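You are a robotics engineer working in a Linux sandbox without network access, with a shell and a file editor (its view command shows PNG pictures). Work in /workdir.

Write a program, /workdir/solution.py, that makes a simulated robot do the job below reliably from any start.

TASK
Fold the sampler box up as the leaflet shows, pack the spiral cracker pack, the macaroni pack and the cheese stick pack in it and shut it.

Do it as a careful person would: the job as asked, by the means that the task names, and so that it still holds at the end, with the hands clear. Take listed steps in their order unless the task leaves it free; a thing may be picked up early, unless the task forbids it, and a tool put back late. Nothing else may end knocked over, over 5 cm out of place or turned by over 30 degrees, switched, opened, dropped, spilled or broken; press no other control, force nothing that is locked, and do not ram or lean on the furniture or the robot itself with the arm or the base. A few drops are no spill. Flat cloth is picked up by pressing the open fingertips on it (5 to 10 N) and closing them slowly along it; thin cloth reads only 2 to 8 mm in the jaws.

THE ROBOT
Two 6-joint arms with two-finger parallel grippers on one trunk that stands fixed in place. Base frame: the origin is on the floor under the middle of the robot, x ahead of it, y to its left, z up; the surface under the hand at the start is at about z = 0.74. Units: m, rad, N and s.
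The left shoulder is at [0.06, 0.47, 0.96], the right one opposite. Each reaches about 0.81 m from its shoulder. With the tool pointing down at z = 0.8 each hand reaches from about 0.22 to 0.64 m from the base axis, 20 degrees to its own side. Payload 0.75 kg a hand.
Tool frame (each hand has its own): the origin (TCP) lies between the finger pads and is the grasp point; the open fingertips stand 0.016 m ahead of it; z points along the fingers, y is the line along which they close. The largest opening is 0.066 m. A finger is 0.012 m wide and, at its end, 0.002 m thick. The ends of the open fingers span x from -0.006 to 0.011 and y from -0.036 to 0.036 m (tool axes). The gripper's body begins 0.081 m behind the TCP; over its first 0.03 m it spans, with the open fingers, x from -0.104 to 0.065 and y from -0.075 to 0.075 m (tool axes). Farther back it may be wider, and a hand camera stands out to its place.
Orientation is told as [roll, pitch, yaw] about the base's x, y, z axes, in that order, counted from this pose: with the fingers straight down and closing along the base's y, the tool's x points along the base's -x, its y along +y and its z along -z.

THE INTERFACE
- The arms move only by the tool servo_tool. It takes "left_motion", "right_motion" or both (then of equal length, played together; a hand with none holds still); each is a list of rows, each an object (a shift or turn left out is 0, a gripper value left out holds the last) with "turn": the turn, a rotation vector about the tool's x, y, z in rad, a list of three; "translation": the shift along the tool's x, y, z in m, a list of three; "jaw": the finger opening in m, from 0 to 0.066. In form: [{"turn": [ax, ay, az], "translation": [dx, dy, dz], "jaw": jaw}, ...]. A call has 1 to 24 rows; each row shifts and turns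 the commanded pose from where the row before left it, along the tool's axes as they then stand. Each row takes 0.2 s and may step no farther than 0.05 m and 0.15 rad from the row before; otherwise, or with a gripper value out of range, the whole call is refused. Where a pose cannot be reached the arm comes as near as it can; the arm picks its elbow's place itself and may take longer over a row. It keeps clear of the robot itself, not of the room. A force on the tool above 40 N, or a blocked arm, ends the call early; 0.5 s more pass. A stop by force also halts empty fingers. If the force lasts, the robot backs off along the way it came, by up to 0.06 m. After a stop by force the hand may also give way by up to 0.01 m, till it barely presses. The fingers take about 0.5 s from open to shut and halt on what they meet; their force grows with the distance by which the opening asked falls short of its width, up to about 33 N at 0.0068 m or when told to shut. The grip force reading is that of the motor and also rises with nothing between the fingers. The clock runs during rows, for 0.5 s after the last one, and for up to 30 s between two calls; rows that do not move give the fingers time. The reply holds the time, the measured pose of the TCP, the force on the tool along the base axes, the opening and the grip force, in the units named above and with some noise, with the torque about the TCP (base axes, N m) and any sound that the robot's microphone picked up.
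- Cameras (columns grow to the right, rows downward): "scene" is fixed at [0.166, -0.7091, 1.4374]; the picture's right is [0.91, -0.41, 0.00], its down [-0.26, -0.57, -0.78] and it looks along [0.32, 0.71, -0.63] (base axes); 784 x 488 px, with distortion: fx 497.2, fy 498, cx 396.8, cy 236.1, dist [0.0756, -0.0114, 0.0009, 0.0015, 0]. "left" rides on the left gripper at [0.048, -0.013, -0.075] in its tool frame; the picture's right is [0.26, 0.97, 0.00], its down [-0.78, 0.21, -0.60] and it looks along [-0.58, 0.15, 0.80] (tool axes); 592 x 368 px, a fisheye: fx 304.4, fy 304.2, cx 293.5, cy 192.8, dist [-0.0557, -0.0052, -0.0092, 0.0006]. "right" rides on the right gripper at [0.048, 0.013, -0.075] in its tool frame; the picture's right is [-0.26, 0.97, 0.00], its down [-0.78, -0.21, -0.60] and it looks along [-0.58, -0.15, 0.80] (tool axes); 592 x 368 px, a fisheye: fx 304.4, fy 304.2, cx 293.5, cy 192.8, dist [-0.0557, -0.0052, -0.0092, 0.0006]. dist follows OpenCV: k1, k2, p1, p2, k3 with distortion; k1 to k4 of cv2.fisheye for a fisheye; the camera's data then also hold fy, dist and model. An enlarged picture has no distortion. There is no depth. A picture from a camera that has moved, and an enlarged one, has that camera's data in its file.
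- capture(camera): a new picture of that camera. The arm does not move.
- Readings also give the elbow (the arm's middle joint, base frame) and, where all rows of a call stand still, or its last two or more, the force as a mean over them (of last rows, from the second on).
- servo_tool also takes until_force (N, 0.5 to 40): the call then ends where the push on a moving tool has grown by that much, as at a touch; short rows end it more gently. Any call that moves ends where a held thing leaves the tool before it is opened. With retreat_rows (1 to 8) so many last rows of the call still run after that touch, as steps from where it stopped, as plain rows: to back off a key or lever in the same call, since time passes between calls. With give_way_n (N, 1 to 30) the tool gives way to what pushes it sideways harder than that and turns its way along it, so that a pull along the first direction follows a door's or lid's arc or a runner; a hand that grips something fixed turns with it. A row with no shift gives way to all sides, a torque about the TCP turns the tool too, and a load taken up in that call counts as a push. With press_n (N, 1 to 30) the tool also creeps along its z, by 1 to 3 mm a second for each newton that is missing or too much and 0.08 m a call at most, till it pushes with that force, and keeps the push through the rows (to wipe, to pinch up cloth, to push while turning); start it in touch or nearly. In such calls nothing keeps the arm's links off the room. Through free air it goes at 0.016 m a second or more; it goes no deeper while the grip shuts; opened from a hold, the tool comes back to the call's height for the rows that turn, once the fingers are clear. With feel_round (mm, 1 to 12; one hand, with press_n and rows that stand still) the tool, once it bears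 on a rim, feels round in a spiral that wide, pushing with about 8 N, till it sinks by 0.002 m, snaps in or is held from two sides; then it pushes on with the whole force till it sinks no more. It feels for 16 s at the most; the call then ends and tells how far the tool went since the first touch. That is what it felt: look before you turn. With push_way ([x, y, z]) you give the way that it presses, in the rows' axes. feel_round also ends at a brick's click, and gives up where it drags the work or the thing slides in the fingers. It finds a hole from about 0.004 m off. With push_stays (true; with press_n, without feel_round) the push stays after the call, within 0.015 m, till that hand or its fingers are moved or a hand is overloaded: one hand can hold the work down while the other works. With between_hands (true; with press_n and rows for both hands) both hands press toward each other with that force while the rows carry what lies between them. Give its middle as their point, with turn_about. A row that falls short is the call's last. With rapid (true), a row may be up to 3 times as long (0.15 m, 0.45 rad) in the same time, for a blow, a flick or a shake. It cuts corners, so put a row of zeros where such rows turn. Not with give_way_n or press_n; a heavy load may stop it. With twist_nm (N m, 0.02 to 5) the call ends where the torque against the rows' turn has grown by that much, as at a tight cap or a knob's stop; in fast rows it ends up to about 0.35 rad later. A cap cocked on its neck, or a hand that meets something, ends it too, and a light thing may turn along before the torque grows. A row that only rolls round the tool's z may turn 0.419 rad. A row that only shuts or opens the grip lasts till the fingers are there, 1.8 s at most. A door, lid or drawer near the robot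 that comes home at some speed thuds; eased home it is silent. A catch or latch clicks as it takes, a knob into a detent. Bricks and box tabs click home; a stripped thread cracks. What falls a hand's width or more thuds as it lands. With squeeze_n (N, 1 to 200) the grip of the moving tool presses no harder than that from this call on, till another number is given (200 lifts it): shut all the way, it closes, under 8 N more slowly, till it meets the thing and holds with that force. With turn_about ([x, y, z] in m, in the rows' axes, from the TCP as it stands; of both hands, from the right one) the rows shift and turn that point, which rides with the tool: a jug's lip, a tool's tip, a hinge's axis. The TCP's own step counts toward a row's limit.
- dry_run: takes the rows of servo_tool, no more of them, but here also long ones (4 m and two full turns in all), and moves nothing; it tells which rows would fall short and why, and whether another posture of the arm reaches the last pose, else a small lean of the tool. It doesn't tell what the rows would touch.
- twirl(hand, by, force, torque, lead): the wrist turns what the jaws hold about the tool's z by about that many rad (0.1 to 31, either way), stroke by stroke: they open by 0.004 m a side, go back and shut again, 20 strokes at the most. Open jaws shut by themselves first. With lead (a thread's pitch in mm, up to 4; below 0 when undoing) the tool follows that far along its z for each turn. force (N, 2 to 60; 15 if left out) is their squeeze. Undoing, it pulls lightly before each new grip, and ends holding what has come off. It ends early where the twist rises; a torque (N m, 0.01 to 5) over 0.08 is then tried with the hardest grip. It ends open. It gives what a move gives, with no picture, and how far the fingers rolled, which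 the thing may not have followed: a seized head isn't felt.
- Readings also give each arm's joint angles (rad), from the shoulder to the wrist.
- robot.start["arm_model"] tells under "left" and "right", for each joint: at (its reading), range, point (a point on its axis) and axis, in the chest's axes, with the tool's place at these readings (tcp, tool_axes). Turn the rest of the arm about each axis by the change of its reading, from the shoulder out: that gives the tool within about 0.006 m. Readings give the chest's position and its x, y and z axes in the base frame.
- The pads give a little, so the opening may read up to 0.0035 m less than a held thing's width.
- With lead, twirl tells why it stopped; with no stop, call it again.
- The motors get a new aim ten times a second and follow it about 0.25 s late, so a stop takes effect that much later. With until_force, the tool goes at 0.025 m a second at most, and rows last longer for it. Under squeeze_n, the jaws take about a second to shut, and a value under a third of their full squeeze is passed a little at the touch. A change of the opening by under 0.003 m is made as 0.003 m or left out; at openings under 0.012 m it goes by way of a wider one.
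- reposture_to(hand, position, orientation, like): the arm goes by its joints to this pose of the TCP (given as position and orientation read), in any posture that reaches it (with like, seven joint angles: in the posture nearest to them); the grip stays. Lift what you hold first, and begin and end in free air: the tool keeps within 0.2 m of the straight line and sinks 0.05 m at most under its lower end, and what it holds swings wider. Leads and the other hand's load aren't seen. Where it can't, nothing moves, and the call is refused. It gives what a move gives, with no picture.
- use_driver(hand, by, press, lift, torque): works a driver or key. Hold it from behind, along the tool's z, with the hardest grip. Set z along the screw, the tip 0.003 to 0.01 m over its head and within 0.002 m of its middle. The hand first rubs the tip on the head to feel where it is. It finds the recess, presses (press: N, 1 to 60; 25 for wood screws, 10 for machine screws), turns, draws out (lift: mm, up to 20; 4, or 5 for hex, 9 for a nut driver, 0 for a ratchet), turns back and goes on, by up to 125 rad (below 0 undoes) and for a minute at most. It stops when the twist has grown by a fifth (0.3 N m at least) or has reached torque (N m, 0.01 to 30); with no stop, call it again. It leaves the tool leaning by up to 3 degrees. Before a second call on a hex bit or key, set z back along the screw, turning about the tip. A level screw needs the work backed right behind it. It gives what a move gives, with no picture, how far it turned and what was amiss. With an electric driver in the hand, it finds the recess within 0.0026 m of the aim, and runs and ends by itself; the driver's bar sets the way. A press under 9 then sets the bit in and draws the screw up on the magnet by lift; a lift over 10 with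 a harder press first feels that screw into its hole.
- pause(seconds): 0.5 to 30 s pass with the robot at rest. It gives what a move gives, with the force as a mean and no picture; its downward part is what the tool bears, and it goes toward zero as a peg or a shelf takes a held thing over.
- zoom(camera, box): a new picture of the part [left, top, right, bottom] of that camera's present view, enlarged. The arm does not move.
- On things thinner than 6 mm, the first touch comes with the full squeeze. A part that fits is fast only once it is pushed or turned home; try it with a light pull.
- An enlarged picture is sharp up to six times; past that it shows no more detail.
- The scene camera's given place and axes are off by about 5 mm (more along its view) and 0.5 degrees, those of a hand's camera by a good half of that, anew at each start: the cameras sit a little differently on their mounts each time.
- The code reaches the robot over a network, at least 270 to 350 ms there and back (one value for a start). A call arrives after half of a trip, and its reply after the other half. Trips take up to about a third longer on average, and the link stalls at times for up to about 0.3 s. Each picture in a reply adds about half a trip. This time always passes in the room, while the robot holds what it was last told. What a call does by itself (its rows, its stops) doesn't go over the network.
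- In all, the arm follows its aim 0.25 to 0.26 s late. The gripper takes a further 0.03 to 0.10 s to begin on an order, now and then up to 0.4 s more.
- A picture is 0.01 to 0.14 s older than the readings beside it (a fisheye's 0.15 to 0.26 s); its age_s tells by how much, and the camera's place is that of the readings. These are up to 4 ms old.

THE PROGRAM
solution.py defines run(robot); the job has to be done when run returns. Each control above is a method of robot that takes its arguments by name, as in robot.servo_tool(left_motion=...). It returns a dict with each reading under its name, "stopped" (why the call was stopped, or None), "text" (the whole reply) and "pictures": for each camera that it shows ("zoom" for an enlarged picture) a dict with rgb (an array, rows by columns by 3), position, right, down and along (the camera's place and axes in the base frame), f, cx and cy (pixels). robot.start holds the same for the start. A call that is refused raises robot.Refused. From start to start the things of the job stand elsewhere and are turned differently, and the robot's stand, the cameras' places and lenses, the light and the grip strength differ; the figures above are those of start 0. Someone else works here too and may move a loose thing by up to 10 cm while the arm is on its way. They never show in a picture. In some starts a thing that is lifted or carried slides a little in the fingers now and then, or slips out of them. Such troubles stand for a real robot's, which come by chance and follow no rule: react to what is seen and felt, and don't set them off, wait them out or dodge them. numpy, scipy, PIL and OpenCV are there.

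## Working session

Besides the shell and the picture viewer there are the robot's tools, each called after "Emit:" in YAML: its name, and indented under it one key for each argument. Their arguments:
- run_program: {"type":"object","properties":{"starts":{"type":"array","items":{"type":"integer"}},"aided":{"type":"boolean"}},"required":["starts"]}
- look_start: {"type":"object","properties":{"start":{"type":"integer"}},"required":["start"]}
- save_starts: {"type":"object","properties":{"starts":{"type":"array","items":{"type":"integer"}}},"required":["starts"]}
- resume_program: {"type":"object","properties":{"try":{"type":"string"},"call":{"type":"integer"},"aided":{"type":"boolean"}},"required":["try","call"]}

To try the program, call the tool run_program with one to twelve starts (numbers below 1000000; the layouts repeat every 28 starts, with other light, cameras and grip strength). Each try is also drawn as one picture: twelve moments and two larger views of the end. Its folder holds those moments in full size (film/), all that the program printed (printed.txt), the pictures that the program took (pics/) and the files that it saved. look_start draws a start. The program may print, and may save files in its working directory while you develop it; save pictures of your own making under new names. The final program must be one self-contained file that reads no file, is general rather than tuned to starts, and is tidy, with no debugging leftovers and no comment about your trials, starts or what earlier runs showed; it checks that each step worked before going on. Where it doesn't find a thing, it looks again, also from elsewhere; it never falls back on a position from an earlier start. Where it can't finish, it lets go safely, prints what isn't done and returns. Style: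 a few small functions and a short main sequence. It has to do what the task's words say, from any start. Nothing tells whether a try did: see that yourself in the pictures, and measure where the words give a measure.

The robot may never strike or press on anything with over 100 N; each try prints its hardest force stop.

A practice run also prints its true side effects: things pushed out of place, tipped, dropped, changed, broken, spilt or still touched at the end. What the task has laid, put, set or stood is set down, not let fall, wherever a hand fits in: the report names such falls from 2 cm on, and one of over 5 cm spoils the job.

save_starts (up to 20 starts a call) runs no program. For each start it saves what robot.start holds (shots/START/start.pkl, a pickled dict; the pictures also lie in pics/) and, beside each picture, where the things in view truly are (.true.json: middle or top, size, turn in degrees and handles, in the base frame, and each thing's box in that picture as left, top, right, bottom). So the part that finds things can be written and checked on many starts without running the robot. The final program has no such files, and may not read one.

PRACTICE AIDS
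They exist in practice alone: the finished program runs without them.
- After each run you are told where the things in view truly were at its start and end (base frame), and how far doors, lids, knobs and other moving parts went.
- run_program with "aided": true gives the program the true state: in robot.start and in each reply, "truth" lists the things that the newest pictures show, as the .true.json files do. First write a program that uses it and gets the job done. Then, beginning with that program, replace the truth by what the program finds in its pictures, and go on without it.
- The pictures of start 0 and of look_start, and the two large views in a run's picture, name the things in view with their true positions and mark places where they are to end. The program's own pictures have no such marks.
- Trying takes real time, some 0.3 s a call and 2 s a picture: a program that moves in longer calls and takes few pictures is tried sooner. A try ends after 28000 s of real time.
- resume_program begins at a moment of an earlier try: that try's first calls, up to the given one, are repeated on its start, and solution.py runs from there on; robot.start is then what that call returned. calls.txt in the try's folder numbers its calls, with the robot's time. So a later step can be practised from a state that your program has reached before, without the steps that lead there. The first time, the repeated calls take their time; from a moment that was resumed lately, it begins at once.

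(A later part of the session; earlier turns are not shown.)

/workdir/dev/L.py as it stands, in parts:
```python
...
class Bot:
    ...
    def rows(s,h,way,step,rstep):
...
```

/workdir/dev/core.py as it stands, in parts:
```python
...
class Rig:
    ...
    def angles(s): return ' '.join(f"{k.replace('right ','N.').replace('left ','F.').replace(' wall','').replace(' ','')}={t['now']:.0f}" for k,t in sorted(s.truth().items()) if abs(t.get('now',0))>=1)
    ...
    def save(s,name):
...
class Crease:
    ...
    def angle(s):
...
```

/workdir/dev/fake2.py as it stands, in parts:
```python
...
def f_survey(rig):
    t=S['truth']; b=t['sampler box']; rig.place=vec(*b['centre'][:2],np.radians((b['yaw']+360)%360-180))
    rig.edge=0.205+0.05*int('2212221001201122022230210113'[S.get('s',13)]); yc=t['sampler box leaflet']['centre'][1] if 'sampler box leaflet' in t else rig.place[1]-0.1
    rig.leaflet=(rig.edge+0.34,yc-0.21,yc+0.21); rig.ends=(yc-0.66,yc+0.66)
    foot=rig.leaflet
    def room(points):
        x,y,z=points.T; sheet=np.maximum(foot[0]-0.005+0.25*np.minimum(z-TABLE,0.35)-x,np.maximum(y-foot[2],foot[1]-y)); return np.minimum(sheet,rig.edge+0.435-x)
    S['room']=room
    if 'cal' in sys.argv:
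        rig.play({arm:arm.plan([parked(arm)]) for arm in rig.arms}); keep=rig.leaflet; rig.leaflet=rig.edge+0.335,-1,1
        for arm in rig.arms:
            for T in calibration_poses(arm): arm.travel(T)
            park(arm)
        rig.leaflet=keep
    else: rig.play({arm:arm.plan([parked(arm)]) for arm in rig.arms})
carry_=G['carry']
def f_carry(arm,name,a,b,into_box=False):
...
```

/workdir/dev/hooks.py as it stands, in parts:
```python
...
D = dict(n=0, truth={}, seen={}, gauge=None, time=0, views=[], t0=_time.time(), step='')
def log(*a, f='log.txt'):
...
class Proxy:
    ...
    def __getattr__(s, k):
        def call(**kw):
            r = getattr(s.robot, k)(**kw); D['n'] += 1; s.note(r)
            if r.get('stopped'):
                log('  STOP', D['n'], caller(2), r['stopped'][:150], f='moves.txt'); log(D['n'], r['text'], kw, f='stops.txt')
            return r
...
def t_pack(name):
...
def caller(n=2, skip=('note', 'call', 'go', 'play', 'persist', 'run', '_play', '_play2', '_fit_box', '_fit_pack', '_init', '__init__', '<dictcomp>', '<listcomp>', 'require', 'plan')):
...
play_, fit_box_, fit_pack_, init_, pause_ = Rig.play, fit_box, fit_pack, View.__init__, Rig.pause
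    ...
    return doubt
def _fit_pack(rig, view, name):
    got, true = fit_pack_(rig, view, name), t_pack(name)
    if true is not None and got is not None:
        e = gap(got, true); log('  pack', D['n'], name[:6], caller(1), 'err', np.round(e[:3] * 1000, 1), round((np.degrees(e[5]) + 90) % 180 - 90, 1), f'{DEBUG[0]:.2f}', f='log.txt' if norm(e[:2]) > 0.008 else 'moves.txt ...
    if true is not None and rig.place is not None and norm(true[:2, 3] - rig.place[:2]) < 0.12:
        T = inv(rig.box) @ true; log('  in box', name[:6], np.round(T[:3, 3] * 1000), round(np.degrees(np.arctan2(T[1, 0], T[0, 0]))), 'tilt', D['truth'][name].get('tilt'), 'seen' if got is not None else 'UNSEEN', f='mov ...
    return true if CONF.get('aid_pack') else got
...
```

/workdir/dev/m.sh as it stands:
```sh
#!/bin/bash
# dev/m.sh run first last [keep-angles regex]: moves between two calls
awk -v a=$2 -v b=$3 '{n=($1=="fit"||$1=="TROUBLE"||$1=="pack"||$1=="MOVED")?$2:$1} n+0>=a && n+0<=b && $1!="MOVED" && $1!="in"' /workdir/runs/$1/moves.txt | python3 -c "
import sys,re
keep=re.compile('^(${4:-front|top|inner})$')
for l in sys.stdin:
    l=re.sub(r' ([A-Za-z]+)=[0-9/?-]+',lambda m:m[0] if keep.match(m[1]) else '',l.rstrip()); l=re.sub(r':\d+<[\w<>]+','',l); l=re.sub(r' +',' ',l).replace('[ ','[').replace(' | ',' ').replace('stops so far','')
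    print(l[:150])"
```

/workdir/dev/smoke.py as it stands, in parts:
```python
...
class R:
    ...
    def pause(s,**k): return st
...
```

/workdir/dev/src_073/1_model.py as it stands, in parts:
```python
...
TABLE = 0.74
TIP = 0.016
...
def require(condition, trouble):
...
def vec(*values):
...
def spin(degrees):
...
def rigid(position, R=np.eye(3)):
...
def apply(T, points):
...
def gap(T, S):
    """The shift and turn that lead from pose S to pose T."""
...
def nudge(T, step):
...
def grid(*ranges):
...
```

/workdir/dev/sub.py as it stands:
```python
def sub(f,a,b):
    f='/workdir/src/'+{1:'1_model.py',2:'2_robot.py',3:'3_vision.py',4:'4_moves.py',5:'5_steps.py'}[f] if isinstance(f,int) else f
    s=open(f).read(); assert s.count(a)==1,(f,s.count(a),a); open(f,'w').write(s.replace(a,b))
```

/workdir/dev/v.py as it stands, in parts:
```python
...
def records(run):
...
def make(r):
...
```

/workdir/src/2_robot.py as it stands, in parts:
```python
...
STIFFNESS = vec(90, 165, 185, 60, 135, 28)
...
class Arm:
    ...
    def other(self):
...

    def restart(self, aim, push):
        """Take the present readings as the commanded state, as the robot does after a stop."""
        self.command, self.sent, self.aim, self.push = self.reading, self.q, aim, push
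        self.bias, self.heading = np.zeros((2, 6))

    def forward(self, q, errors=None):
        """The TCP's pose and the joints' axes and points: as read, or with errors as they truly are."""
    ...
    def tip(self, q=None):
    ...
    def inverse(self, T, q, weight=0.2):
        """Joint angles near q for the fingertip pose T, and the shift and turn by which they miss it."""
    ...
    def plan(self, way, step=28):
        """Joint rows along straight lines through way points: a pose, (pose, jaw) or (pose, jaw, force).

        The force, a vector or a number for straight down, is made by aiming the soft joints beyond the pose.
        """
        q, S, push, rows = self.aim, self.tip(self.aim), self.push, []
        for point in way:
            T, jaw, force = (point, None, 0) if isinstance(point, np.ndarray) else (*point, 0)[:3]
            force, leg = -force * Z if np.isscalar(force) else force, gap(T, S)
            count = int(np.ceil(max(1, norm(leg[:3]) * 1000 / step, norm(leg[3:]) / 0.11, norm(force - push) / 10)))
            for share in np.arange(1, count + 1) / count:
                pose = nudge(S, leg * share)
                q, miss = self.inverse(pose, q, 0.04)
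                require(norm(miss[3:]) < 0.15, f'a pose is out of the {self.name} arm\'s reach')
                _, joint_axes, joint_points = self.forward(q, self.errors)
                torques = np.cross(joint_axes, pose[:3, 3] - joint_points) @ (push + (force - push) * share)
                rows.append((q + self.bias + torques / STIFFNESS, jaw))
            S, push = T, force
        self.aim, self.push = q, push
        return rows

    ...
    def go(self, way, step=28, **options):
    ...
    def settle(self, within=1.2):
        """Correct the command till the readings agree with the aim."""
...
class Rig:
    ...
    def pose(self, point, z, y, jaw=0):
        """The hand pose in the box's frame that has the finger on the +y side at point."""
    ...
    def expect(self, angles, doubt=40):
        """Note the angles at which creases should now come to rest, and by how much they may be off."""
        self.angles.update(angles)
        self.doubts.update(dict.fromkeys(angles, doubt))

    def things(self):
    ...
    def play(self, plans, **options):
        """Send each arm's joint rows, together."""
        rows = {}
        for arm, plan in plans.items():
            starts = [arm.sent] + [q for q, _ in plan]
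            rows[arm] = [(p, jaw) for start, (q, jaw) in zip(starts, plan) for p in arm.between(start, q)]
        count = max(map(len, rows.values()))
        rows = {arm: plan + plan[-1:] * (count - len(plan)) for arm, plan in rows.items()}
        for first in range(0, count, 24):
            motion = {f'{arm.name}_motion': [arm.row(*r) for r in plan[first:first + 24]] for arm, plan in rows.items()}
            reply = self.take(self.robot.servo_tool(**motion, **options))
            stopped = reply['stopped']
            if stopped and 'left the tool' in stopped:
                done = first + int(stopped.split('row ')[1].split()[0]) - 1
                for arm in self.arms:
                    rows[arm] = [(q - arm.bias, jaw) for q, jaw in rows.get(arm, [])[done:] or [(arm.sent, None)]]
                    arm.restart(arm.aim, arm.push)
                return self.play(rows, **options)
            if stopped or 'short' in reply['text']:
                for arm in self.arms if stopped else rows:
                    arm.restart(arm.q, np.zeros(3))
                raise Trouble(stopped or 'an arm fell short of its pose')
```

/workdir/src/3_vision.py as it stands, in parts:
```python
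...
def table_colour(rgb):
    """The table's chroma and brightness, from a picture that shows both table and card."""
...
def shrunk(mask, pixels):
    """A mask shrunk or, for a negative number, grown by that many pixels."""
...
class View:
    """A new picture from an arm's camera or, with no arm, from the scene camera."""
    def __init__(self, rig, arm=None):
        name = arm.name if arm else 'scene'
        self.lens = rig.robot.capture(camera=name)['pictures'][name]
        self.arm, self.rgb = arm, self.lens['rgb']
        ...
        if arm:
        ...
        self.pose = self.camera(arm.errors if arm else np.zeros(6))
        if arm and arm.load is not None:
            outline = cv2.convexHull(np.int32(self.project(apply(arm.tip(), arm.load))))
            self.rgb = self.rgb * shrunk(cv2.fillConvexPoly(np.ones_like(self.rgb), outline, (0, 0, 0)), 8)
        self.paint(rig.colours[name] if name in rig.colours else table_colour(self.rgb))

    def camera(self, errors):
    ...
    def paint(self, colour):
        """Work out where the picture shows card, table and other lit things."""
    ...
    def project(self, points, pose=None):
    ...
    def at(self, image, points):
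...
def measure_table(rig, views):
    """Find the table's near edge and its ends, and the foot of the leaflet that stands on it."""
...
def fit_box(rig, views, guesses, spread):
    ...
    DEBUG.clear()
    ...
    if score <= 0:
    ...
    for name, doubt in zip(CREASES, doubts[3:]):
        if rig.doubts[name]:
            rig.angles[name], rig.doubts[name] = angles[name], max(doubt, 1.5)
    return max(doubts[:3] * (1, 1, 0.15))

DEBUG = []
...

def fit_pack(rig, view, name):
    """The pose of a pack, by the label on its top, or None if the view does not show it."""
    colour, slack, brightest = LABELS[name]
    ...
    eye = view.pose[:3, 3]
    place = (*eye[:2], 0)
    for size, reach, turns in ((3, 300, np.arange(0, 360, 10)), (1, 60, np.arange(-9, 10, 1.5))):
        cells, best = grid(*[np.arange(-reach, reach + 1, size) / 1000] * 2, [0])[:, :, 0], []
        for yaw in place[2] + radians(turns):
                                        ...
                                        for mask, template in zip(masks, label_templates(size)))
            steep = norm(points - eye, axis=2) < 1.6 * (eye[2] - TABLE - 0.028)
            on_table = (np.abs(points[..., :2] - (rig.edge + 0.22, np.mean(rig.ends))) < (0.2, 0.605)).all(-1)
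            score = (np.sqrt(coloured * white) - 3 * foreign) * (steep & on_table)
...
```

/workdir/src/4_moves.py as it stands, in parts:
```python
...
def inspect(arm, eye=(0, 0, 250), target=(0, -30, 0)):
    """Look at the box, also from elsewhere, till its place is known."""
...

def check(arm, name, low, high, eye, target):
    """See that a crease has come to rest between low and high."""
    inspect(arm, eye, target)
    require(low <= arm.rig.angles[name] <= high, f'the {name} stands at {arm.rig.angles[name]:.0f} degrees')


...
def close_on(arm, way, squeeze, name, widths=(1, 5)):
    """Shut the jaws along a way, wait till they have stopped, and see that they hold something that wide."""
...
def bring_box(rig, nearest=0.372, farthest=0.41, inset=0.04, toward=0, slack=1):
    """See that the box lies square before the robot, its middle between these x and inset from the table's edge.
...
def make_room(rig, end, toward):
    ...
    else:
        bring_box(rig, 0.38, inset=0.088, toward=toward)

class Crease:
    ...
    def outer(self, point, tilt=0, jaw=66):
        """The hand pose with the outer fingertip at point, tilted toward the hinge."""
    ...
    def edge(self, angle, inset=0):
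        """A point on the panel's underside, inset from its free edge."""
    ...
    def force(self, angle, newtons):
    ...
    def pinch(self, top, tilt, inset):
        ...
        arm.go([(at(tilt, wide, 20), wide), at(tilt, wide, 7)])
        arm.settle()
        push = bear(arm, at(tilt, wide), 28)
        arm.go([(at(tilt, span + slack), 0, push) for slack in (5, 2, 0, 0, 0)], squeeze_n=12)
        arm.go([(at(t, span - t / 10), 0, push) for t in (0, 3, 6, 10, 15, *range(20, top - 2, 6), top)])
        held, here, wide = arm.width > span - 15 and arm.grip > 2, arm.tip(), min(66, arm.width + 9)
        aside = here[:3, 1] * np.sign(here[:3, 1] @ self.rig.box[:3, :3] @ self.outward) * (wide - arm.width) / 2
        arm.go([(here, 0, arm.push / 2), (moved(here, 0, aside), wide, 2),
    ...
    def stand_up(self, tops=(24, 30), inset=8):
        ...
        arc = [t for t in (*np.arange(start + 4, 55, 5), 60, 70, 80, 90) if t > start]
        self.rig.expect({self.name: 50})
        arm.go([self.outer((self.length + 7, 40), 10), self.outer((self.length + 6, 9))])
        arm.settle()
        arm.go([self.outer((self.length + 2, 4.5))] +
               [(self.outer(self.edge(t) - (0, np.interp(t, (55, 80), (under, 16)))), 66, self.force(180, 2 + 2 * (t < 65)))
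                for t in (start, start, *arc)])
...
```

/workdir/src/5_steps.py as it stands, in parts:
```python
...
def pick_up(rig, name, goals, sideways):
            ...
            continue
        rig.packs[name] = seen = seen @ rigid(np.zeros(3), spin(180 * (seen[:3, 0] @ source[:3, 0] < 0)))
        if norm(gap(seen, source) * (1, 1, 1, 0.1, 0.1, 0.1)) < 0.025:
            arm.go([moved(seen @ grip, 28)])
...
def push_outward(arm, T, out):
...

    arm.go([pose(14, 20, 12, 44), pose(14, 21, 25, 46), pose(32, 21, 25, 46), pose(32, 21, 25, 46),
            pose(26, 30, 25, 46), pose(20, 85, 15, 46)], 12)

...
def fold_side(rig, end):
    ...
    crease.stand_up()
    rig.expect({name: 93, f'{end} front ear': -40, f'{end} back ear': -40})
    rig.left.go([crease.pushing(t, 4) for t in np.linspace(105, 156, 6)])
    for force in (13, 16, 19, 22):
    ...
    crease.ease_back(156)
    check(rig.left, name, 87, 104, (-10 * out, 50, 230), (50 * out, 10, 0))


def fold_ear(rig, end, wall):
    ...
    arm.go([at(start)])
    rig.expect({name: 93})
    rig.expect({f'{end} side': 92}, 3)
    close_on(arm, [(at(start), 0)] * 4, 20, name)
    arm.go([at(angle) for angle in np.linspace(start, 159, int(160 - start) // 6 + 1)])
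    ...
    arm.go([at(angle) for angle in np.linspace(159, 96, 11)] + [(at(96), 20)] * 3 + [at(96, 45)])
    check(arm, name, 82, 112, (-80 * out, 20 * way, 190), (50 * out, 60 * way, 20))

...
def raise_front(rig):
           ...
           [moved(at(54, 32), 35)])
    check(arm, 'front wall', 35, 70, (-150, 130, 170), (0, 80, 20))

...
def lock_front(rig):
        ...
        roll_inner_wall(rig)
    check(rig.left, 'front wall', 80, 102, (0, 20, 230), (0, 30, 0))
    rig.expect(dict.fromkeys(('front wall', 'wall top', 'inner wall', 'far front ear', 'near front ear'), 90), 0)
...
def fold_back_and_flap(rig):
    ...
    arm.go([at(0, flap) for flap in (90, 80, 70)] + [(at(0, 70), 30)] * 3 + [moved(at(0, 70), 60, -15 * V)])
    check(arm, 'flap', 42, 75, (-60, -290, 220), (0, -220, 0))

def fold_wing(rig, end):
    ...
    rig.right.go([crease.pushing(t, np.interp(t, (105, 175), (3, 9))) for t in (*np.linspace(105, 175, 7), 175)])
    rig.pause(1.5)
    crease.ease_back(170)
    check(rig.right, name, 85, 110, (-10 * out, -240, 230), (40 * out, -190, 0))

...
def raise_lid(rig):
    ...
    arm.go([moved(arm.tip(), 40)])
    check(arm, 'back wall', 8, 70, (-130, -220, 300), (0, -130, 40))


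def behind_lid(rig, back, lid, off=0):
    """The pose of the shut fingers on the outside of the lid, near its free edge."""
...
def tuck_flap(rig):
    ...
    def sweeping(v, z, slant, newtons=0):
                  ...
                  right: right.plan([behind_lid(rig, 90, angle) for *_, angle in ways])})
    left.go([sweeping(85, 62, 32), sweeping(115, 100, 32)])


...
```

```bash
cd /workdir; cat dev/t20.py dev/v.py | head -70; python3 dev/t20.py 2 074_start30:179 074_start30:188 074_start31:242 074_start31:265
```

```text
import sys; sys.path.insert(0,'/workdir/dev')
from v import *
ims=[];lab=[]
for a in sys.argv[2:]:
    run,n=a.split(':'); R=records(run); r=min(R,key=lambda r:abs(r['n']-int(n))); v=make(r)
    im=draw(v,r['t_place'] if r['t_place'] is not None else r['place'],r['t_angles']); ims.append(im); lab.append(f"{run} {r['n']} {r['who'][:30]}")
    m=np.dstack([v.card,v.table,v.table*0])*255; ims.append((0.3*v.rgb+0.7*m).astype(np.uint8)); lab.append('')
sheet(ims,int(sys.argv[1]),lab,w=480)
"""offline views: load(run) -> list of View objects with .rec"""
import glob, pickle, os, numpy as np, cv2
src = ''.join(open(f).read() for f in sorted(glob.glob('/workdir/src/[0-9]_*.py')))
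exec(compile(src, 'src', 'exec'), globals())
np.set_printoptions(precision=2, suppress=True, linewidth=200)
SHORT = {'far side':'F','near side':'N','far front ear':'Ff','near front ear':'Nf','far back ear':'Fb','near back ear':'Nb','front wall':'front','wall top':'top','inner wall':'inner','back wall':'back','lid':'lid','far wing':'Fw','near wing':'Nw','flap':'flap'}
class Stub: pass
def records(run):
    d = sorted(glob.glob(f'/workdir/runs/{run}*'))[0]; R = pickle.load(open(d + '/views.pkl', 'rb'))
    fs = sorted((f for f in glob.glob(d + '/pics/*.png')), key=lambda f: int(os.path.basename(f).split('_')[0]))
    first = int(os.path.basename(fs[0]).split('_')[0]); fs = [f for f in fs if int(os.path.basename(f).split('_')[0]) != first or not os.path.basename(f).startswith('000')]
    fs = fs[len(fs) - len(R):]
    for i, (r, f) in enumerate(zip(R, fs)):
        assert (r['arm'] or 'scene') in f, (run, i, f)
        r['file'], r['run'], r['i'] = f, os.path.basename(d), i
    known = {}
    for r in R:
        now = {n: r['truth'][n]['now'] for n in SHORT if n in r['truth']}
        r['t_now'] = now; r['t_angles'] = {**r['angles'], **now}
    return R
def make(r):
    v = View.__new__(View); v.rec = r; v.lens = dict(r['lens']); v.rgb = cv2.imread(r['file'])[..., ::-1].copy(); v.pose = r['pose']; v.arm = r['arm']
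    v.paint(r['colour']); return v
def rig_for(r):
    g = Stub(); g.place = r['place'].copy(); g.angles = dict(r['angles']); g.doubts = dict(r.get('doubts', {})); g.packs = dict(r['packs']); g.edge, g.ends, g.leaflet = r['room']; return g
def t_pack(r, name):
    t = r['truth'].get(name)
    return None if t is None or r['gauge'] is None else r['gauge'] @ lying((*t['centre'][:2], radians(t['yaw'])), t['foot_top_z'][0] - TABLE)
def draw(v, place=None, angles=None, colour=(0, 0, 255), im=None, k=1):
    im = cv2.resize(v.rgb, None, fx=k, fy=k, interpolation=cv2.INTER_CUBIC) if im is None else im
    if place is not None:
        for name in PANELS:
            p = (v.project(apply(panel_pose(place, angles, name), RIMS[name][0] + 1.5 * Z)) + 0.5) * k - 0.5
            cv2.polylines(im, [np.round(p * 16).astype(np.int32)], True, colour, 1, cv2.LINE_AA, 4)
    return im
def sheet(ims, cols=3, labels=None, path='/workdir/pics/m.png', w=None):
    h0, w0 = ims[0].shape[:2]; w = w or w0; h = h0 * w // w0; out = np.zeros((h * -(-len(ims) // cols), w * cols, 3), np.uint8)
    for i, im in enumerate(ims):
        im = cv2.resize(im, (w, h), interpolation=cv2.INTER_AREA)
        if labels: cv2.putText(im, str(labels[i]), (4, 14), 0, 0.45, (255, 255, 0), 1, cv2.LINE_AA)
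        out[i // cols * h:(i // cols + 1) * h, i % cols * w:(i % cols + 1) * w] = im
    cv2.imwrite(path, out[..., ::-1])
```

View /workdir/pics/m.png

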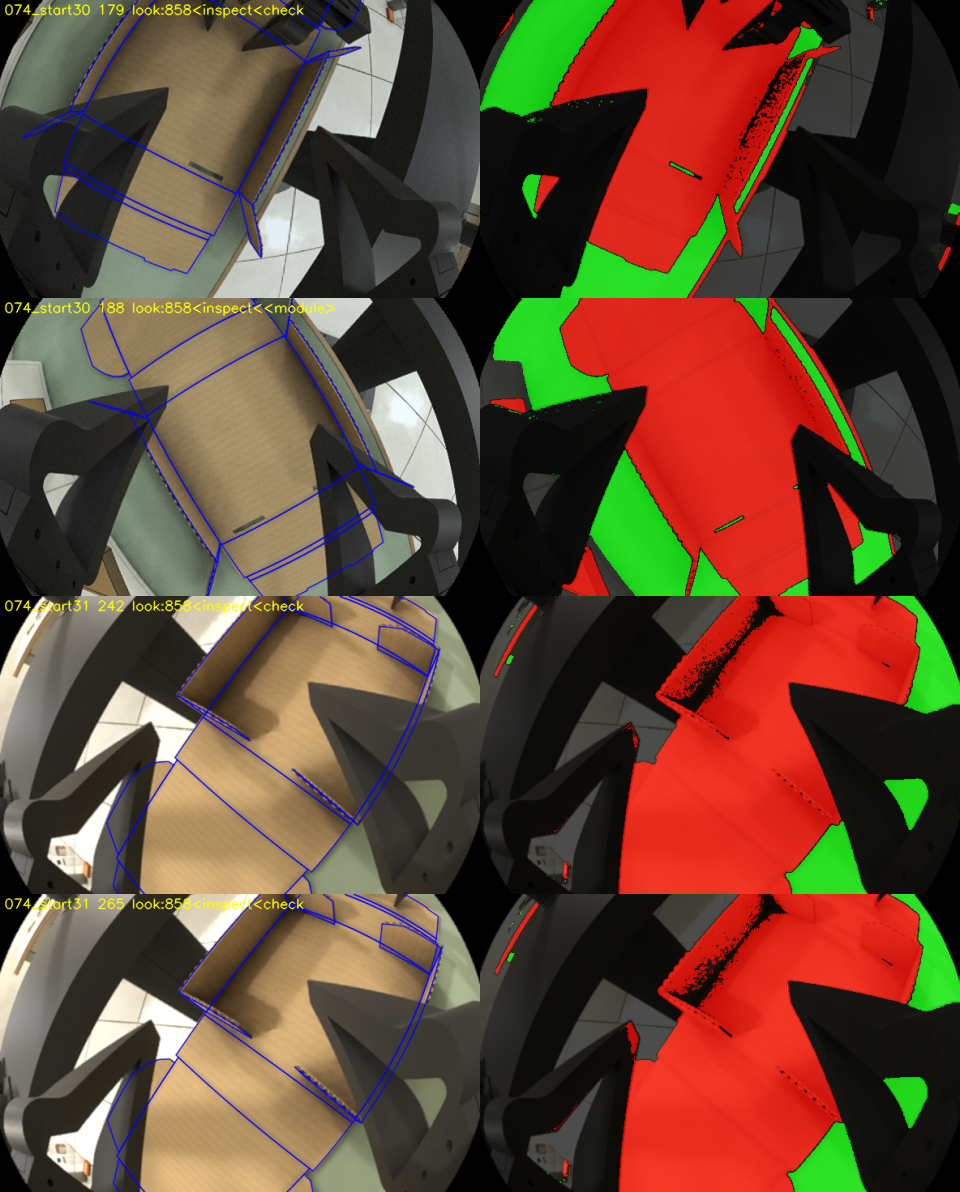

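```bash
cd /workdir; dev/m.sh 074_start37 505 538 'back|lid|flap|Nw|Fw' | grep -v "travel"; echo; dev/m.sh 074_start38 549 568 'back|lid|flap' | grep -v "travel\|settle"
```

```text
 fit 506 locate 0.6 m94 w0.00 err [0.5 -0.7 0.1]
507 raise_lid r[-81 -200 39] e[-2 3 3] F[-0 1 1] w35.9 g0 Nw=98 flap=57 (390,34,-1.4)
508 close_on r[-81 -200 38] e[-2 3 2] F[1 1 1] w2.7 g6 Nw=94 flap=57 (390,34,-1.5)
509 raise_lid r[-76 -95 127] e[0 -3 -2] F[-4 -9 -2] w2.9 g6 lid=2 Nw=101 flap=57 (390,33,-1.4)
510 settle r[-77 -91 128] e[-1 1 -0] F[-4 -9 -2] w2.7 g6 lid=2 Nw=100 flap=57 (390,33,-1.5)
512 raise_lid r[-76 -130 151] e[1 4 3] F[-0 -2 -3] w23.8 g0 back=16 lid=-1 Nw=98 (390,33,-1.7)
513 raise_lid r[-74 -126 194] e[2 4 3] F[-0 0 -3] w23.8 g0 lid=-1 Nw=98 (390,33,-1.7)
 fit 515 inspect 0.3 m173 w0.00 m172 w0.00 err [0.7 -0.3 -0.3] back=15/-
517 tuck_flap r[3 -262 18] e[3 4 2] F[-4 -2 4] w0.0 g0 Fw=98 Nw=98 flap=57 (390,33,-1.7)
518 tuck_flap r[4 6 135] e[4 -1 2] F[-4 -6 1] w0.0 g0 lid=46 Fw=98 Nw=98 flap=57 (391,33,-1.4)
519 tuck_flap l[-1 109 63] e[-1 1 -1] F[-0 1 -3] w43.1 g0 back=91 lid=46 Fw=98 Nw=98 flap=57 (391,33,-1.5)
520 tuck_flap r[4 31 97] e[4 0 4] F[-4 -6 2] w0.0 g0 lid=68 Fw=98 Nw=98 flap=57 (391,33,-1.4)
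521 settle l[4 107 65] e[4 -1 1] F[6 -4 -2] w43.1 g0 lid=68 Fw=98 Nw=98 flap=57 (391,33,-1.4)
522 settle l[-2 108 63] e[-2 0 -1] F[4 -1 -2] w43.1 g0 lid=68 Fw=98 Nw=98 flap=56 (391,33,-1.4)
523 settle l[-2 108 65] e[-2 -0 1] F[-2 2 -1] w43.1 g0 lid=68 Fw=98 Nw=98 flap=56 (391,33,-1.4)
524 settle r[-1 30 93] e[-1 -1 -1] F[-2 -4 2] w0.0 g0 lid=70 Fw=98 Nw=98 flap=56 (390,33,-2.0)
525 settle r[-0 31 93] e[-0 1 -0] F[1 0 3] w0.0 g0 lid=70 Fw=98 Nw=98 flap=56 (390,33,-2.0)
526 tuck_flap l[-0 67 64] e[-0 1 -1] F[-3 6 1] w43.1 g0 r[-1 23 106] e[-1 -0 -5] F[5 5 -2] w0.0 g0 lid=70 Fw=98 Nw=98 flap=100 (389,28,-2.0)
527 tuck_flap l[-0 72 55] e[-0 4 -5] F[5 -1 -5] w43.1 g0 r[1 35 96] e[1 2 6] F[-7 -8 6] w0.0 g0 lid=70 Fw=98 Nw=98 flap=101 (391,28,-1.5)
528 tuck_flap l[1 74 61] e[1 -0 1] F[4 -1 -2] w43.1 g0 r[6 40 91] e[6 4 17] F[-6 -12 14] w0.0 g0 lid=73 Fw=98 Nw=98 flap=93 (394,26,-2.1)
529 tuck_flap l[-3 115 98] e[-3 0 -2] F[4 -2 -1] w43.1 g0 lid=73 Fw=98 Nw=98 flap=92 (395,27,-2.1)
530 shut_lid r[2 42 61] e[2 4 4] F[-5 -8 6] w0.0 g0 lid=86 Fw=98 Nw=98 flap=34 (395,28,-2.0)
531 settle r[2 41 59] e[2 3 2] F[4 6 5] w0.0 g0 lid=88 Fw=98 Nw=98 flap=19 (395,28,-2.0)
532 settle r[2 38 57] e[2 -0 0] F[5 5 5] w0.0 g0 lid=91 Fw=98 Nw=98 flap=6 (394,27,-2.0)
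533 settle r[-0 37 56] e[-0 -1 -1] F[4 5 5] w0.0 g0 lid=91 Fw=98 Nw=98 flap=2 (393,26,-1.8)
535 lift r[-5 31 82] e[-4 -5 -13] F[1 0 -4] w0.0 g0 lid=81 Fw=98 Nw=98 flap=19 (391,24,-1.0)
 fit 538 inspect 0.3 m173 w0.04 m169 w0.03 err [0.6 4.5 -0.3] back=56/- lid=46/56 flap=77/19
 TROUBLE 538 the lid stands open by 78 degrees shut_lid:1595 lid=56 Fw=98 Nw=98 flap=19

549 tuck_flap l[2 109 64] e[2 1 -0] F[0 0 -3] w44.0 g0 back=91 lid=46 flap=56 (402,35,1.0)
550 tuck_flap r[4 31 96] e[4 0 2] F[-4 -6 2] w0.0 g0 lid=69 flap=56 (402,35,1.1)
557 tuck_flap l[2 68 64] e[2 2 -1] F[-5 7 -0] w44.0 g0 r[-1 21 108] e[-1 -2 -2] F[6 4 -0] w0.0 g0 lid=67 flap=107 (402,34,0.3)
558 tuck_flap l[-1 70 53] e[-1 2 -7] F[6 -2 -6] w44.0 g0 r[-1 33 93] e[-1 1 3] F[-4 -7 4] w0.0 g0 lid=70 flap=116 (402,35,0.4)
559 tuck_flap l[-1 68 60] e[-1 -6 0] F[4 -3 -3] w44.0 g0 r[-2 37 74] e[-2 1 1] F[-4 -7 2] w0.0 g0 lid=84 flap=93 (401,21,0.3)
560 tuck_flap l[0 114 96] e[0 -1 -4] F[4 -2 -3] w44.0 g0 lid=84 flap=93 (401,21,0.3)
561 shut_lid r[-3 40 57] e[-3 2 1] F[-4 -5 2] w0.0 g0 lid=92 flap=88 (401,21,0.3)
566 lift r[-1 34 90] e[-0 -2 -5] F[0 0 -3] w0.0 g0 lid=94 flap=86 (401,21,0.3)
```

```bash
cd /workdir; python3 dev/t20.py 4 074_start33:581 074_start34:518 074_start37:121 074_start38:163 074_start40:377 074_start37:124; python3 -c "
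from PIL import Image; im=Image.open('/workdir/pics/m.png'); im.resize((im.width*5//6,im.height*5//6)).save('/workdir/pics/m.png')"
```

```text
(no output)
```

View /workdir/pics/m.png

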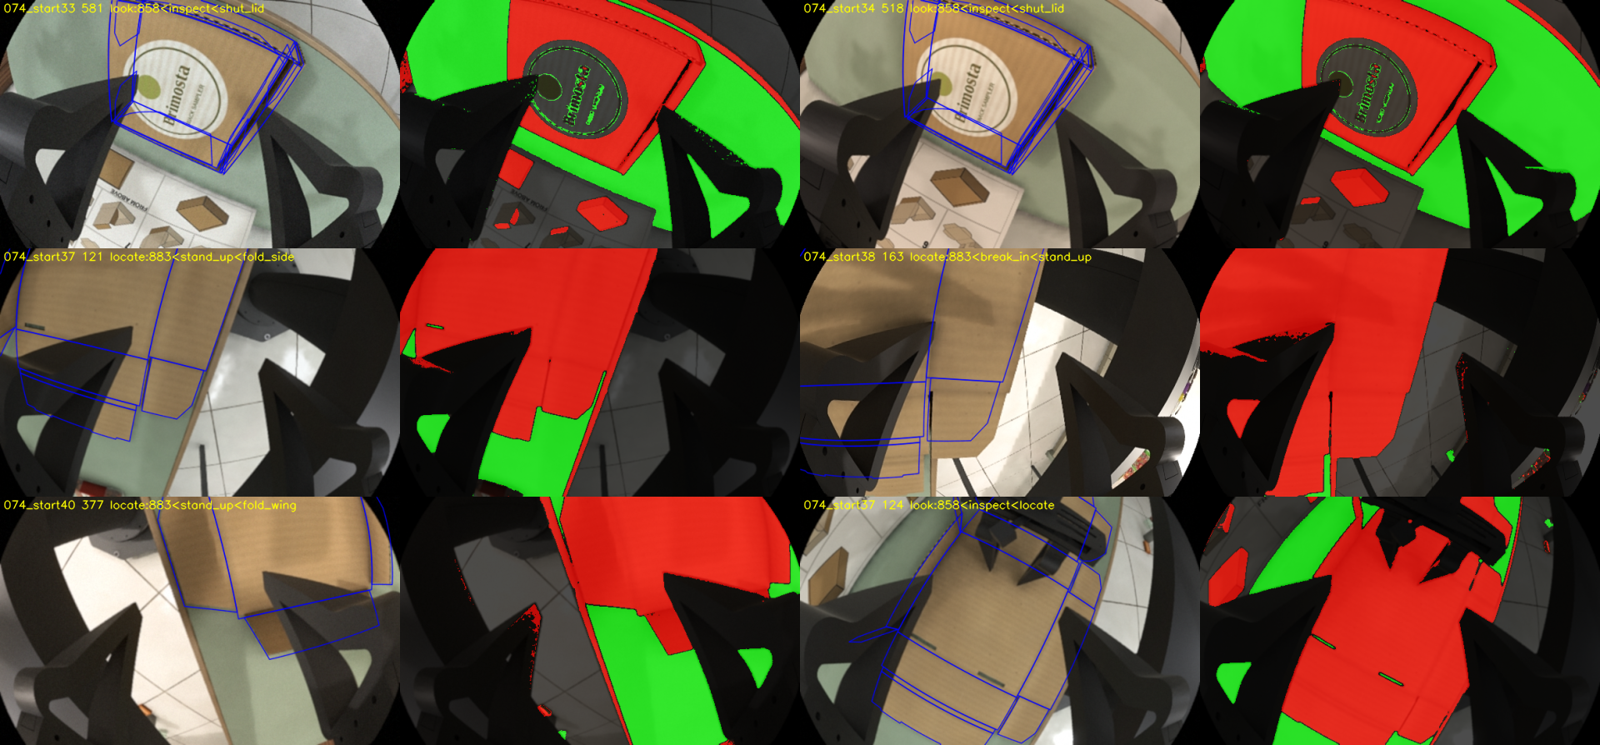

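```bash
cd /workdir; cat > dev/t24.py <<'E'
import sys; sys.path.insert(0,'/workdir/dev')
from v import *
for run in sys.argv[1:]:
    R=[r for r in records(run) if r['arm'] and r['step'] not in ('find the blank',)][::4]
    xs=np.arange(-30,16,2); out={}
    for r in R:
        v=make(r); e=r['room'][0]; eye=v.pose[:3,3]
        for y in (-0.4,-0.25,0.3,0.42):
            P=grid(e+xs/1000,np.linspace(y-0.02,y+0.02,5),[TABLE])[:,:,0]
            if norm(P[0,0]-eye)>0.33: continue
            c,t=v.at(v.card,P).mean(1),v.at(v.table,P).mean(1)
            if t[-3:].min()>0.9 and c.max()>0.5:
                k=np.where(c>0.5)[0]; out.setdefault((y,bool(eye[0]<e)),[]).append((xs[k[0]],xs[k[-1]]))
    print(run,{k:(len(a),*np.min(a,0)[:1],*np.median(a,0),*np.max(a,0)[1:]) for k,a in sorted(out.items())})
E
python3 dev/t24.py 074_start30 074_start33 074_start34 074_start36 074_start37 074_start38 074_start40 | sed 's/np.int64//g;s/np.float64//g;s/[()]//g'
```

```text
074_start30 {-0.4, False: 1, -2, -2.0, 2.0, 2, -0.25, False: 1, -4, -4.0, 0.0, 0}
074_start33 {-0.4, False: 1, -2, -2.0, 2.0, 2, 0.3, False: 2, -2, -1.0, 2.0, 2, 0.3, True: 1, -2, -2.0, 2.0, 2, 0.42, False: 1, -2, -2.0, 2.0, 2}
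074_start34 {-0.4, False: 1, -2, -2.0, 2.0, 2, -0.25, False: 1, -2, -2.0, 0.0, 0, 0.3, False: 2, -6, -4.0, -2.0, 0}
074_start36 {-0.4, False: 1, -2, -2.0, 0.0, 0, -0.25, False: 1, -2, -2.0, 0.0, 0, 0.3, False: 1, -4, -4.0, 0.0, 0}
074_start37 {-0.4, False: 1, 0, 0.0, 4.0, 4, 0.3, False: 2, -4, -3.0, 0.0, 0, 0.42, False: 1, -2, -2.0, 0.0, 0}
074_start38 {-0.4, False: 4, 0, 1.0, 5.0, 6, -0.25, False: 1, -2, -2.0, 2.0, 2, 0.3, False: 4, -4, -4.0, -1.0, 0, 0.42, False: 1, -6, -6.0, -2.0, -2}
074_start40 {-0.4, False: 1, -2, -2.0, -2.0, -2}
```

```bash
cd /workdir; for s in 33 34 36 38 40; do grep "tuck_flap.* l\[.* r\[" runs/074_start$s/moves.txt | sed -E 's/:[0-9]+<[a-z_<>]+//; s/ (F|N|Ff|Nf|Fb|Nb|top|inner|front|Fw|Nw)=[0-9-]+//g; s/ w[0-9.]+ g[0-9]+//g; s/ +/ /g'; done; grep -h "in box" runs/074_start*/moves.txt | awk '{k=$3; print}' | sed -E 's/ +/ /g' | sort | uniq -c | awk '$1>=2' | cut -c1-70 | sed 's/in box//;s/tilt None//' | paste - - 
```

```text
569 tuck_flap l[2 69 64] e[2 3 -1] F[-4 7 1] r[-0 21 105] e[-0 -2 -6] F[5 4 -1] | lid=68 flap=108 (410,45,1.2) 
570 tuck_flap l[-1 72 52] e[-1 4 -8] F[7 -3 -6] r[1 35 95] e[1 3 5] F[-6 -8 5] | lid=69 flap=114 (410,49,0.7) 
571 tuck_flap l[-1 73 59] e[-1 -1 -1] F[5 -2 -3] r[2 36 73] e[2 -0 -1] F[-3 -5 2] | lid=84 flap=92 (411,39,0.5) 
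506 tuck_flap l[6 71 64] e[6 5 -1] F[-5 8 -1] r[2 19 107] e[2 -4 -4] F[4 4 1] | lid=69 flap=99 (390,36,-1.8) 
507 tuck_flap l[3 68 59] e[3 -0 -1] F[5 -2 -2] r[3 30 88] e[3 -2 -2] F[-3 -7 2] | lid=76 flap=111 (390,35,-2.4) 
508 tuck_flap l[3 68 63] e[3 -6 3] F[5 -4 -2] r[3 33 72] e[3 -3 -2] F[-3 -6 3] | lid=85 flap=92 (391,24,-1.9) 
505 tuck_flap l[2 67 66] e[2 1 1] F[-5 6 1] r[-2 21 105] e[-2 -2 -6] F[5 5 -1] | lid=70 flap=105 (396,29,-1.8) 
506 tuck_flap l[1 68 60] e[1 0 0] F[5 -2 -2] r[-1 31 87] e[-1 -1 -3] F[-4 -6 1] | lid=78 flap=98 (396,22,-2.0) 
507 tuck_flap l[-1 71 60] e[-1 -3 0] F[4 -4 -2] r[-1 35 71] e[-1 -1 -2] F[-4 -7 3] | lid=86 flap=92 (396,19,-2.0) 
557 tuck_flap l[2 68 64] e[2 2 -1] F[-5 7 -0] r[-1 21 108] e[-1 -2 -2] F[6 4 -0] | lid=67 flap=107 (402,34,0.3) 
558 tuck_flap l[-1 70 53] e[-1 2 -7] F[6 -2 -6] r[-1 33 93] e[-1 1 3] F[-4 -7 4] | lid=70 flap=116 (402,35,0.4) 
559 tuck_flap l[-1 68 60] e[-1 -6 0] F[4 -3 -3] r[-2 37 74] e[-2 1 1] F[-4 -7 2] | lid=84 flap=93 (401,21,0.3) 
506 tuck_flap l[1 69 63] e[1 3 -2] F[-4 7 1] r[1 21 105] e[1 -2 -6] F[5 5 -2] | lid=69 flap=103 (390,41,-0.8) 
507 tuck_flap l[0 70 55] e[0 2 -5] F[6 -3 -5] r[2 33 94] e[2 1 4] F[-5 -7 6] | lid=70 flap=112 (391,41,-0.9) 
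508 tuck_flap l[-1 70 60] e[-1 -4 -0] F[5 -4 -3] r[3 35 74] e[3 -1 0] F[-4 -6 3] | lid=84 flap=93 (391,29,-1.4) 
      2   spiral [54. -3. 3.] 0 tilt 0 UNSEEN	      2   spiral [54. -3. 3.] 0 tilt 0 seen
```

```bash
cd /workdir; for s in 33 34 36 37 38 40; do echo -n "$s: "; grep "in box" runs/074_start$s/moves.txt | awk '{a[$3]=$0} END{for(k in a) printf "%s |", a[k]}' | sed -E 's/in box//g;s/ +/ /g;s/tilt/t/g;s/\[ /[/g'; echo; done; grep -h "push_outward" runs/074_start3[34]/moves.txt | cut -c1-90; grep -h "  pack" runs/074_start*/moves.txt | grep -v "err \[ *-\?[0-2]\.[0-9]* *-\?[0-2]\.[0-9]* " | cut -c1-100 | head -20
```

```text
33:  macaro [-49. -4. 3.] 0 t 0 seen | cheese [1. -10. 3.] -180 t 0 seen | spiral [54. -14. 3.] -2 t 0 seen |
34:  macaro [-56. -16. 3.] 2 t 0 seen | cheese [-3. -15. 3.] 1 t 0 seen | spiral [53. -3. 3.] 0 t 0 seen |
36:  macaro [-51. -15. 3.] 3 t 0 seen | cheese [-1. -13. 3.] 179 t 0 seen | spiral [51. -12. 3.] -3 t 0 seen |
37:  macaro [-52. -7. 3.] -1 t 0 seen | cheese [-3. -12. 3.] 180 t 0 seen | spiral [48. -14. 3.] -2 t 0 seen |
38:  macaro [-49. -9. 3.] -1 t 0 seen | cheese [2. -9. 3.] 179 t 0 seen | spiral [51. -17. 3.] -1 t 0 seen |
40:  macaro [-51. -5. 3.] -5 t 0 seen | cheese [-1. -12. 3.] 179 t 0 seen | spiral [53. -11. 3.] -3 t 0 seen |
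489 push_outward:1297<put_in l[42 -10 92] e[0 -3 1] F[-0 0 -3] w45.2 g0 | F=91 N=91 Ff=90 
513 push_outward:1297<put_in l[-44 -4 87] e[-1 3 -4] F[5 -6 -3] w46.1 g0 | F=91 N=91 Ff=90
408 push_outward:1297<put_in l[42 -3 88] e[-0 4 -2] F[-1 -0 -4] w46.2 g0 | F=92 N=91 Ff=90
432 push_outward:1297<put_in l[-39 -6 87] e[4 1 -3] F[7 -6 -1] w45.1 g0 | F=92 N=91 Ff=90 
  pack 55 spiral find_pack:958 err [-3.4 -2.1  0. ] -5.1 0.65
  pack 53 cheese find_pack:958 err [-3.3  0.7  0. ] -3.2 0.81
  pack 56 spiral pick_up:1204 err [-18. -32.   0.] 4.8 0.70
  pack 54 spiral find_pack:958 err [ -4.  -10.7   0. ] -35.9 0.62
  pack 55 cheese find_pack:958 err [-12.2  32.5   0. ] 80.7 0.61
  pack 436 macaro find_pack:958 err [-3.6  1.4 -3. ] -0.8 0.82
  pack 439 cheese find_pack:958 err [-3.   1.2  0. ] 0.2 0.86
  pack 429 spiral find_pack:958 err [ 3.  -0.5 -3. ] 0.1 0.72
```

```bash
cd /workdir; cat > /tmp/e2.py <<'E'
import sys; sys.path.insert(0,'/workdir/dev')
from sub import sub
# resync after a shortfall
sub(2,'''    def restart(self, aim, push):
        """Take the present readings as the commanded state, as the robot does after a stop."""
        self.command, self.sent, self.aim, self.push = self.reading, self.q, aim, push
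        self.bias, self.heading = np.zeros((2, 6))
''','''    def restart(self, aim, push, strain=0):
        """Take the present readings, with that strain in the joints, as the state that the robot now commands."""
        self.sent, self.aim, self.push = self.q + strain, aim, push
        self.command = self.forward(self.sent)[0] @ inv(self.forward(self.q)[0]) @ self.reading
        self.bias, self.heading = np.zeros((2, 6))

    def strain(self, q, force):
        """How far beyond q the soft joints have to be aimed for the fingertips to push with that force."""
        T, joint_axes, joint_points = self.forward(q, self.errors)
        return np.cross(joint_axes, apply(T, TIP * Z) - joint_points) @ force / STIFFNESS
''')
sub(2,'''        The force, a vector or a number for straight down, is made by aiming the soft joints beyond the pose.
''','''        The force is a vector, or a number for straight down.
''')
sub(2,'''                pose = nudge(S, leg * share)
                q, miss = self.inverse(pose, q, 0.04)
''','''                q, miss = self.inverse(nudge(S, leg * share), q, 0.04)
''')
sub(2,'''                _, joint_axes, joint_points = self.forward(q, self.errors)
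                torques = np.cross(joint_axes, pose[:3, 3] - joint_points) @ (push + (force - push) * share)
                rows.append((q + self.bias + torques / STIFFNESS, jaw))
''','''                rows.append((q + self.bias + self.strain(q, push + (force - push) * share), jaw))
''')
sub(2,'''                    arm.restart(arm.q, np.zeros(3))
                raise''','''                    push = np.zeros(3) if stopped else -arm.force
                    arm.restart(arm.q, push, arm.strain(arm.q, push))
                raise''')
# table rim
sub(3,'''        if arm and arm.load is not None:
            outline = cv2.convexHull(np.int32(self.project(apply(arm.tip(), arm.load))))
            self.rgb = self.rgb * shrunk(cv2.fillConvexPoly(np.ones_like(self.rgb), outline, (0, 0, 0)), 8)
        self.paint(rig.colours[name] if name in rig.colours else table_colour(self.rgb))
''','''        self.blank_out(rig)
        self.paint(rig.colours[name] if name in rig.colours else table_colour(self.rgb))

    def blank_out(self, rig):
        """Blacken the table's wooden rim and a pack in the hand, which could pass for card or for table."""
        keep = np.ones_like(self.rgb)
        if self.arm and self.arm.load is not None:
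            outline = cv2.convexHull(np.int32(self.project(apply(self.arm.tip(), self.arm.load))))
            keep = shrunk(cv2.fillConvexPoly(keep, outline, (0, 0, 0)), 8)
        if rig.colours:
            sides = self.project(grid(rig.edge + vec(-0.007, 0.006), np.linspace(*rig.ends, 130), [TABLE])[:, :, 0])
            cv2.fillPoly(keep, [np.int32(np.round(np.r_[sides[0], sides[1, ::-1]]))], (0, 0, 0))
        self.rgb = self.rgb * keep
''')
sub(4,'''    for arm in rig.arms:
        good = [view for view in fits if view.arm is arm and misfits[view] < 40]
        require(len(good) >= 6, f'the {arm.name} camera does not see the blank where the other views do')
        rig.colours[arm.name] = np.median([view.colour for view in good], 0)
    measure_table(rig, [view for view in fits if view.arm] + [View(rig, arm) for arm in rig.arms])
''','''    good = {arm: [view for view in fits if view.arm is arm and misfits[view] < 40] for arm in rig.arms}
    require(min(map(len, good.values())) >= 6, 'the views of the blank do not agree')
    last = [View(rig, arm) for arm in rig.arms]
    for view in last:
        rig.colours[view.arm.name] = np.median([other.colour for other in good[view.arm]], 0)
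        view.paint(rig.colours[view.arm.name])
    measure_table(rig, [view for view in fits if view.arm] + last)
''')
sub(3,"        if rig.doubts[name]:\n            rig.angles[name]","        if rig.doubts[name] > 1:\n            rig.angles[name]")
sub(2,'''        """Note the angles at which creases should now come to rest, and by how much they may be off."""''',
'''        """Note the angles at which creases should now come to rest, and by how much they may be off.

        With a doubt of 1 they are measured anew only if the box cannot be made out, with 0 never.
        """''')
sub(4,'''def check(arm, name, low, high, eye, target):
    """See that a crease has come to rest between low and high."""
    inspect(arm, eye, target)
    require(low <= arm.rig.angles[name] <= high, f'the {name} stands at {arm.rig.angles[name]:.0f} degrees')
''','''def check(arm, name, rest, eye, target, slack=22):
    """See that a crease has come to rest at about that angle."""
    inspect(arm, eye, target)
    require(abs(arm.rig.angles[name] - rest) < slack, f'the {name} stands at {arm.rig.angles[name]:.0f} degrees')
    arm.rig.expect({name: rest}, 1)
''')
sub(4,"        bring_box(rig, 0.38, inset=0.088, toward=toward)","        bring_box(rig, 0.397, 0.43, inset=0.088, toward=toward)")
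sub(4,'''        self.rig.expect({self.name: 50})
        arm.go([self.outer((self.length + 7, 40), 10), self.outer((self.length + 6, 9))])
        arm.settle()
        arm.go([self.outer((self.length + 2, 4.5))] +
               [(self.outer(''','''        if self.rig.angles[self.name] < 62:
            arm.go([self.outer((self.length + 7, 40), 10), self.outer((self.length + 6, 9))])
            arm.settle()
            approach = self.length + 2, 4.5
        else:
            approach = self.edge(start) + (0, 30)
        self.rig.expect({self.name: 50})
        arm.go([self.outer(approach)] +
               [(self.outer(''')
sub(5,"    rig.expect({name: 93, f'{end} front ear': -40, f'{end} back ear': -40})\n","    ears = {f'{end} front ear': -42, f'{end} back ear': -42}\n    rig.expect({name: 94, **ears})\n")
sub(5,"    check(rig.left, name, 87, 104, (-10 * out, 50, 230), (50 * out, 10, 0))\n","    check(rig.left, name, 94, (-10 * out, 50, 230), (50 * out, 10, 0))\n    rig.expect(ears, 1)\n")
sub(5,"    rig.expect({f'{end} side': 92}, 3)\n","    rig.expect({f'{end} side': 92.5}, 1)\n")
sub(5,"check(arm, name, 82, 112, (","check(arm, name, 93, (")
sub(5,"check(arm, 'front wall', 35, 70, (","check(arm, 'front wall', 52, (")
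sub(5,"check(rig.left, 'front wall', 80, 102, (0, 20, 230), (0, 30, 0))","check(rig.left, 'front wall', 90, (0, 20, 230), (0, 30, 0), 12)")
sub(5,"check(arm, 'flap', 42, 75, (","check(arm, 'flap', 56, (")
sub(5,"    rig.expect({name: 93})\n    rig.expect({'back wall': 1}, 3)","    rig.expect({name: 96})\n    rig.expect({'back wall': 1}, 3)")
sub(5,"    rig.pause(1.5)\n","    rig.pause(1.1)\n")
sub(5,"check(rig.right, name, 85, 110, (","check(rig.right, name, 96, (")
sub(5,"    check(arm, 'back wall', 8, 70, (-130, -220, 300), (0, -130, 40))\n","    inspect(arm, (-130, -220, 300), (0, -130, 40))\n    require(rig.angles['back wall'] > 8, 'the lid falls flat again')\n")
sub(5,"pose(32, 21, 25, 46), pose(32, 21, 25, 46),\n            pose(26,","pose(30, 21, 25, 46), pose(30, 21, 25, 46),\n            pose(24,")
sub(5,'''    left.go([sweeping(85, 62, 32), sweeping(115, 100, 32)])
''','''    caught = lambda: gap(right.tip(), behind_lid(rig, 90, 82))[2] > 0.009
    for v in (64, 59, 54):
        if caught():  # the flap stands on the wall's crest
            left.go([sweeping(v, 60, 32, 2.5)] * 3 + [sweeping(74, 60, 32)] * 3, 5)
    require(not caught(), 'the flap does not go in')
    left.go([sweeping(85, 62, 32), sweeping(115, 100, 32)])
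''')
# a second look at a pack
sub(3,'''def fit_pack(rig, view, name):
    """The pose of a pack, by the label on its top, or None if the view does not show it."""''','''def fit_pack(rig, view, name, near=None):
    """The pose of a pack, by the label on its top, or None if the view does not show it, or not near a given pose."""''')
sub(3,'''    place = (*eye[:2], 0)
    for size, reach, turns in ((3, 300, np.arange(0, 360, 10)), (1, 60, np.arange(-9, 10, 1.5))):
''','''    place = (*eye[:2], 0) if near is None else (*near[:2, 3], np.arctan2(near[1, 0], near[0, 0]))
    for size, reach, turns in ((3, 300, np.arange(0, 360, 10)), (1, 60, np.arange(-9, 10, 1.5)))[near is not None:]:
''')
sub(3,"            steep = norm(points - eye, axis=2) < 1.6 * (eye[2] - TABLE - 0.028)\n","            steep = near is not None or norm(points - eye, axis=2) < 1.6 * (eye[2] - TABLE - 0.028)\n")
sub(5,'''        rig.packs[name] = seen = seen @ rigid(np.zeros(3), spin(180 * (seen[:3, 0] @ source[:3, 0] < 0)))
''','''        rig.packs[name] = label = seen
        seen = seen @ rigid(np.zeros(3), spin(180 * (seen[:3, 0] @ source[:3, 0] < 0)))
''')
sub(5,'''            arm.settle()
            arm.go([seen @ grip])
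            close_on(arm, [(seen @ grip, 0)] * 6, 15, name, (25, 42))
''','''            arm.settle()
            fit_pack(rig, View(rig, arm), name, label)
            arm.go([seen @ grip])
            close_on(arm, [(seen @ grip, 0)] * 6, 15, name, (25, 42))
            fit_pack(rig, View(rig, arm), name, label)
''')
sub('/workdir/dev/hooks.py',"def _fit_pack(rig, view, name):\n    got, true = fit_pack_(rig, view, name), t_pack(name)\n","def _fit_pack(rig, view, name, near=None):\n    got, true = fit_pack_(rig, view, name, near), t_pack(name)\n    if near is not None: log('  near', D['n'], name[:6], f'{DEBUG[0]:.2f}', np.round(gap(DEBUG[1], near) * (1000, 1000, 0, 0, 0, 57), 1)[[0, 1, 5]], f='moves.txt')\n")
sub('/workdir/dev/hooks.py',"            if r.get('stopped'):\n                log('  STOP', D['n'], caller(2), r['stopped'][:150]","            if r.get('stopped') or 'short' in r.get('text', ''):\n                log('  STOP', D['n'], caller(2), (r['stopped'] or r['text'][max(0, r['text'].find('out of reach')):])[:150]")
E
python3 /tmp/e2.py; grep -n "fit_pack\|def View\|class View" dev/fake2.py dev/smoke.py | head
```

```text
dev/fake2.py:56:def f_fit_pack(rig,view,name):
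dev/fake2.py:84:G.update(rough_place=lambda v,p,*a:p,View=FView,fit_box=f_fit_box,fit_pack=f_fit_pack,carry=f_carry)
```

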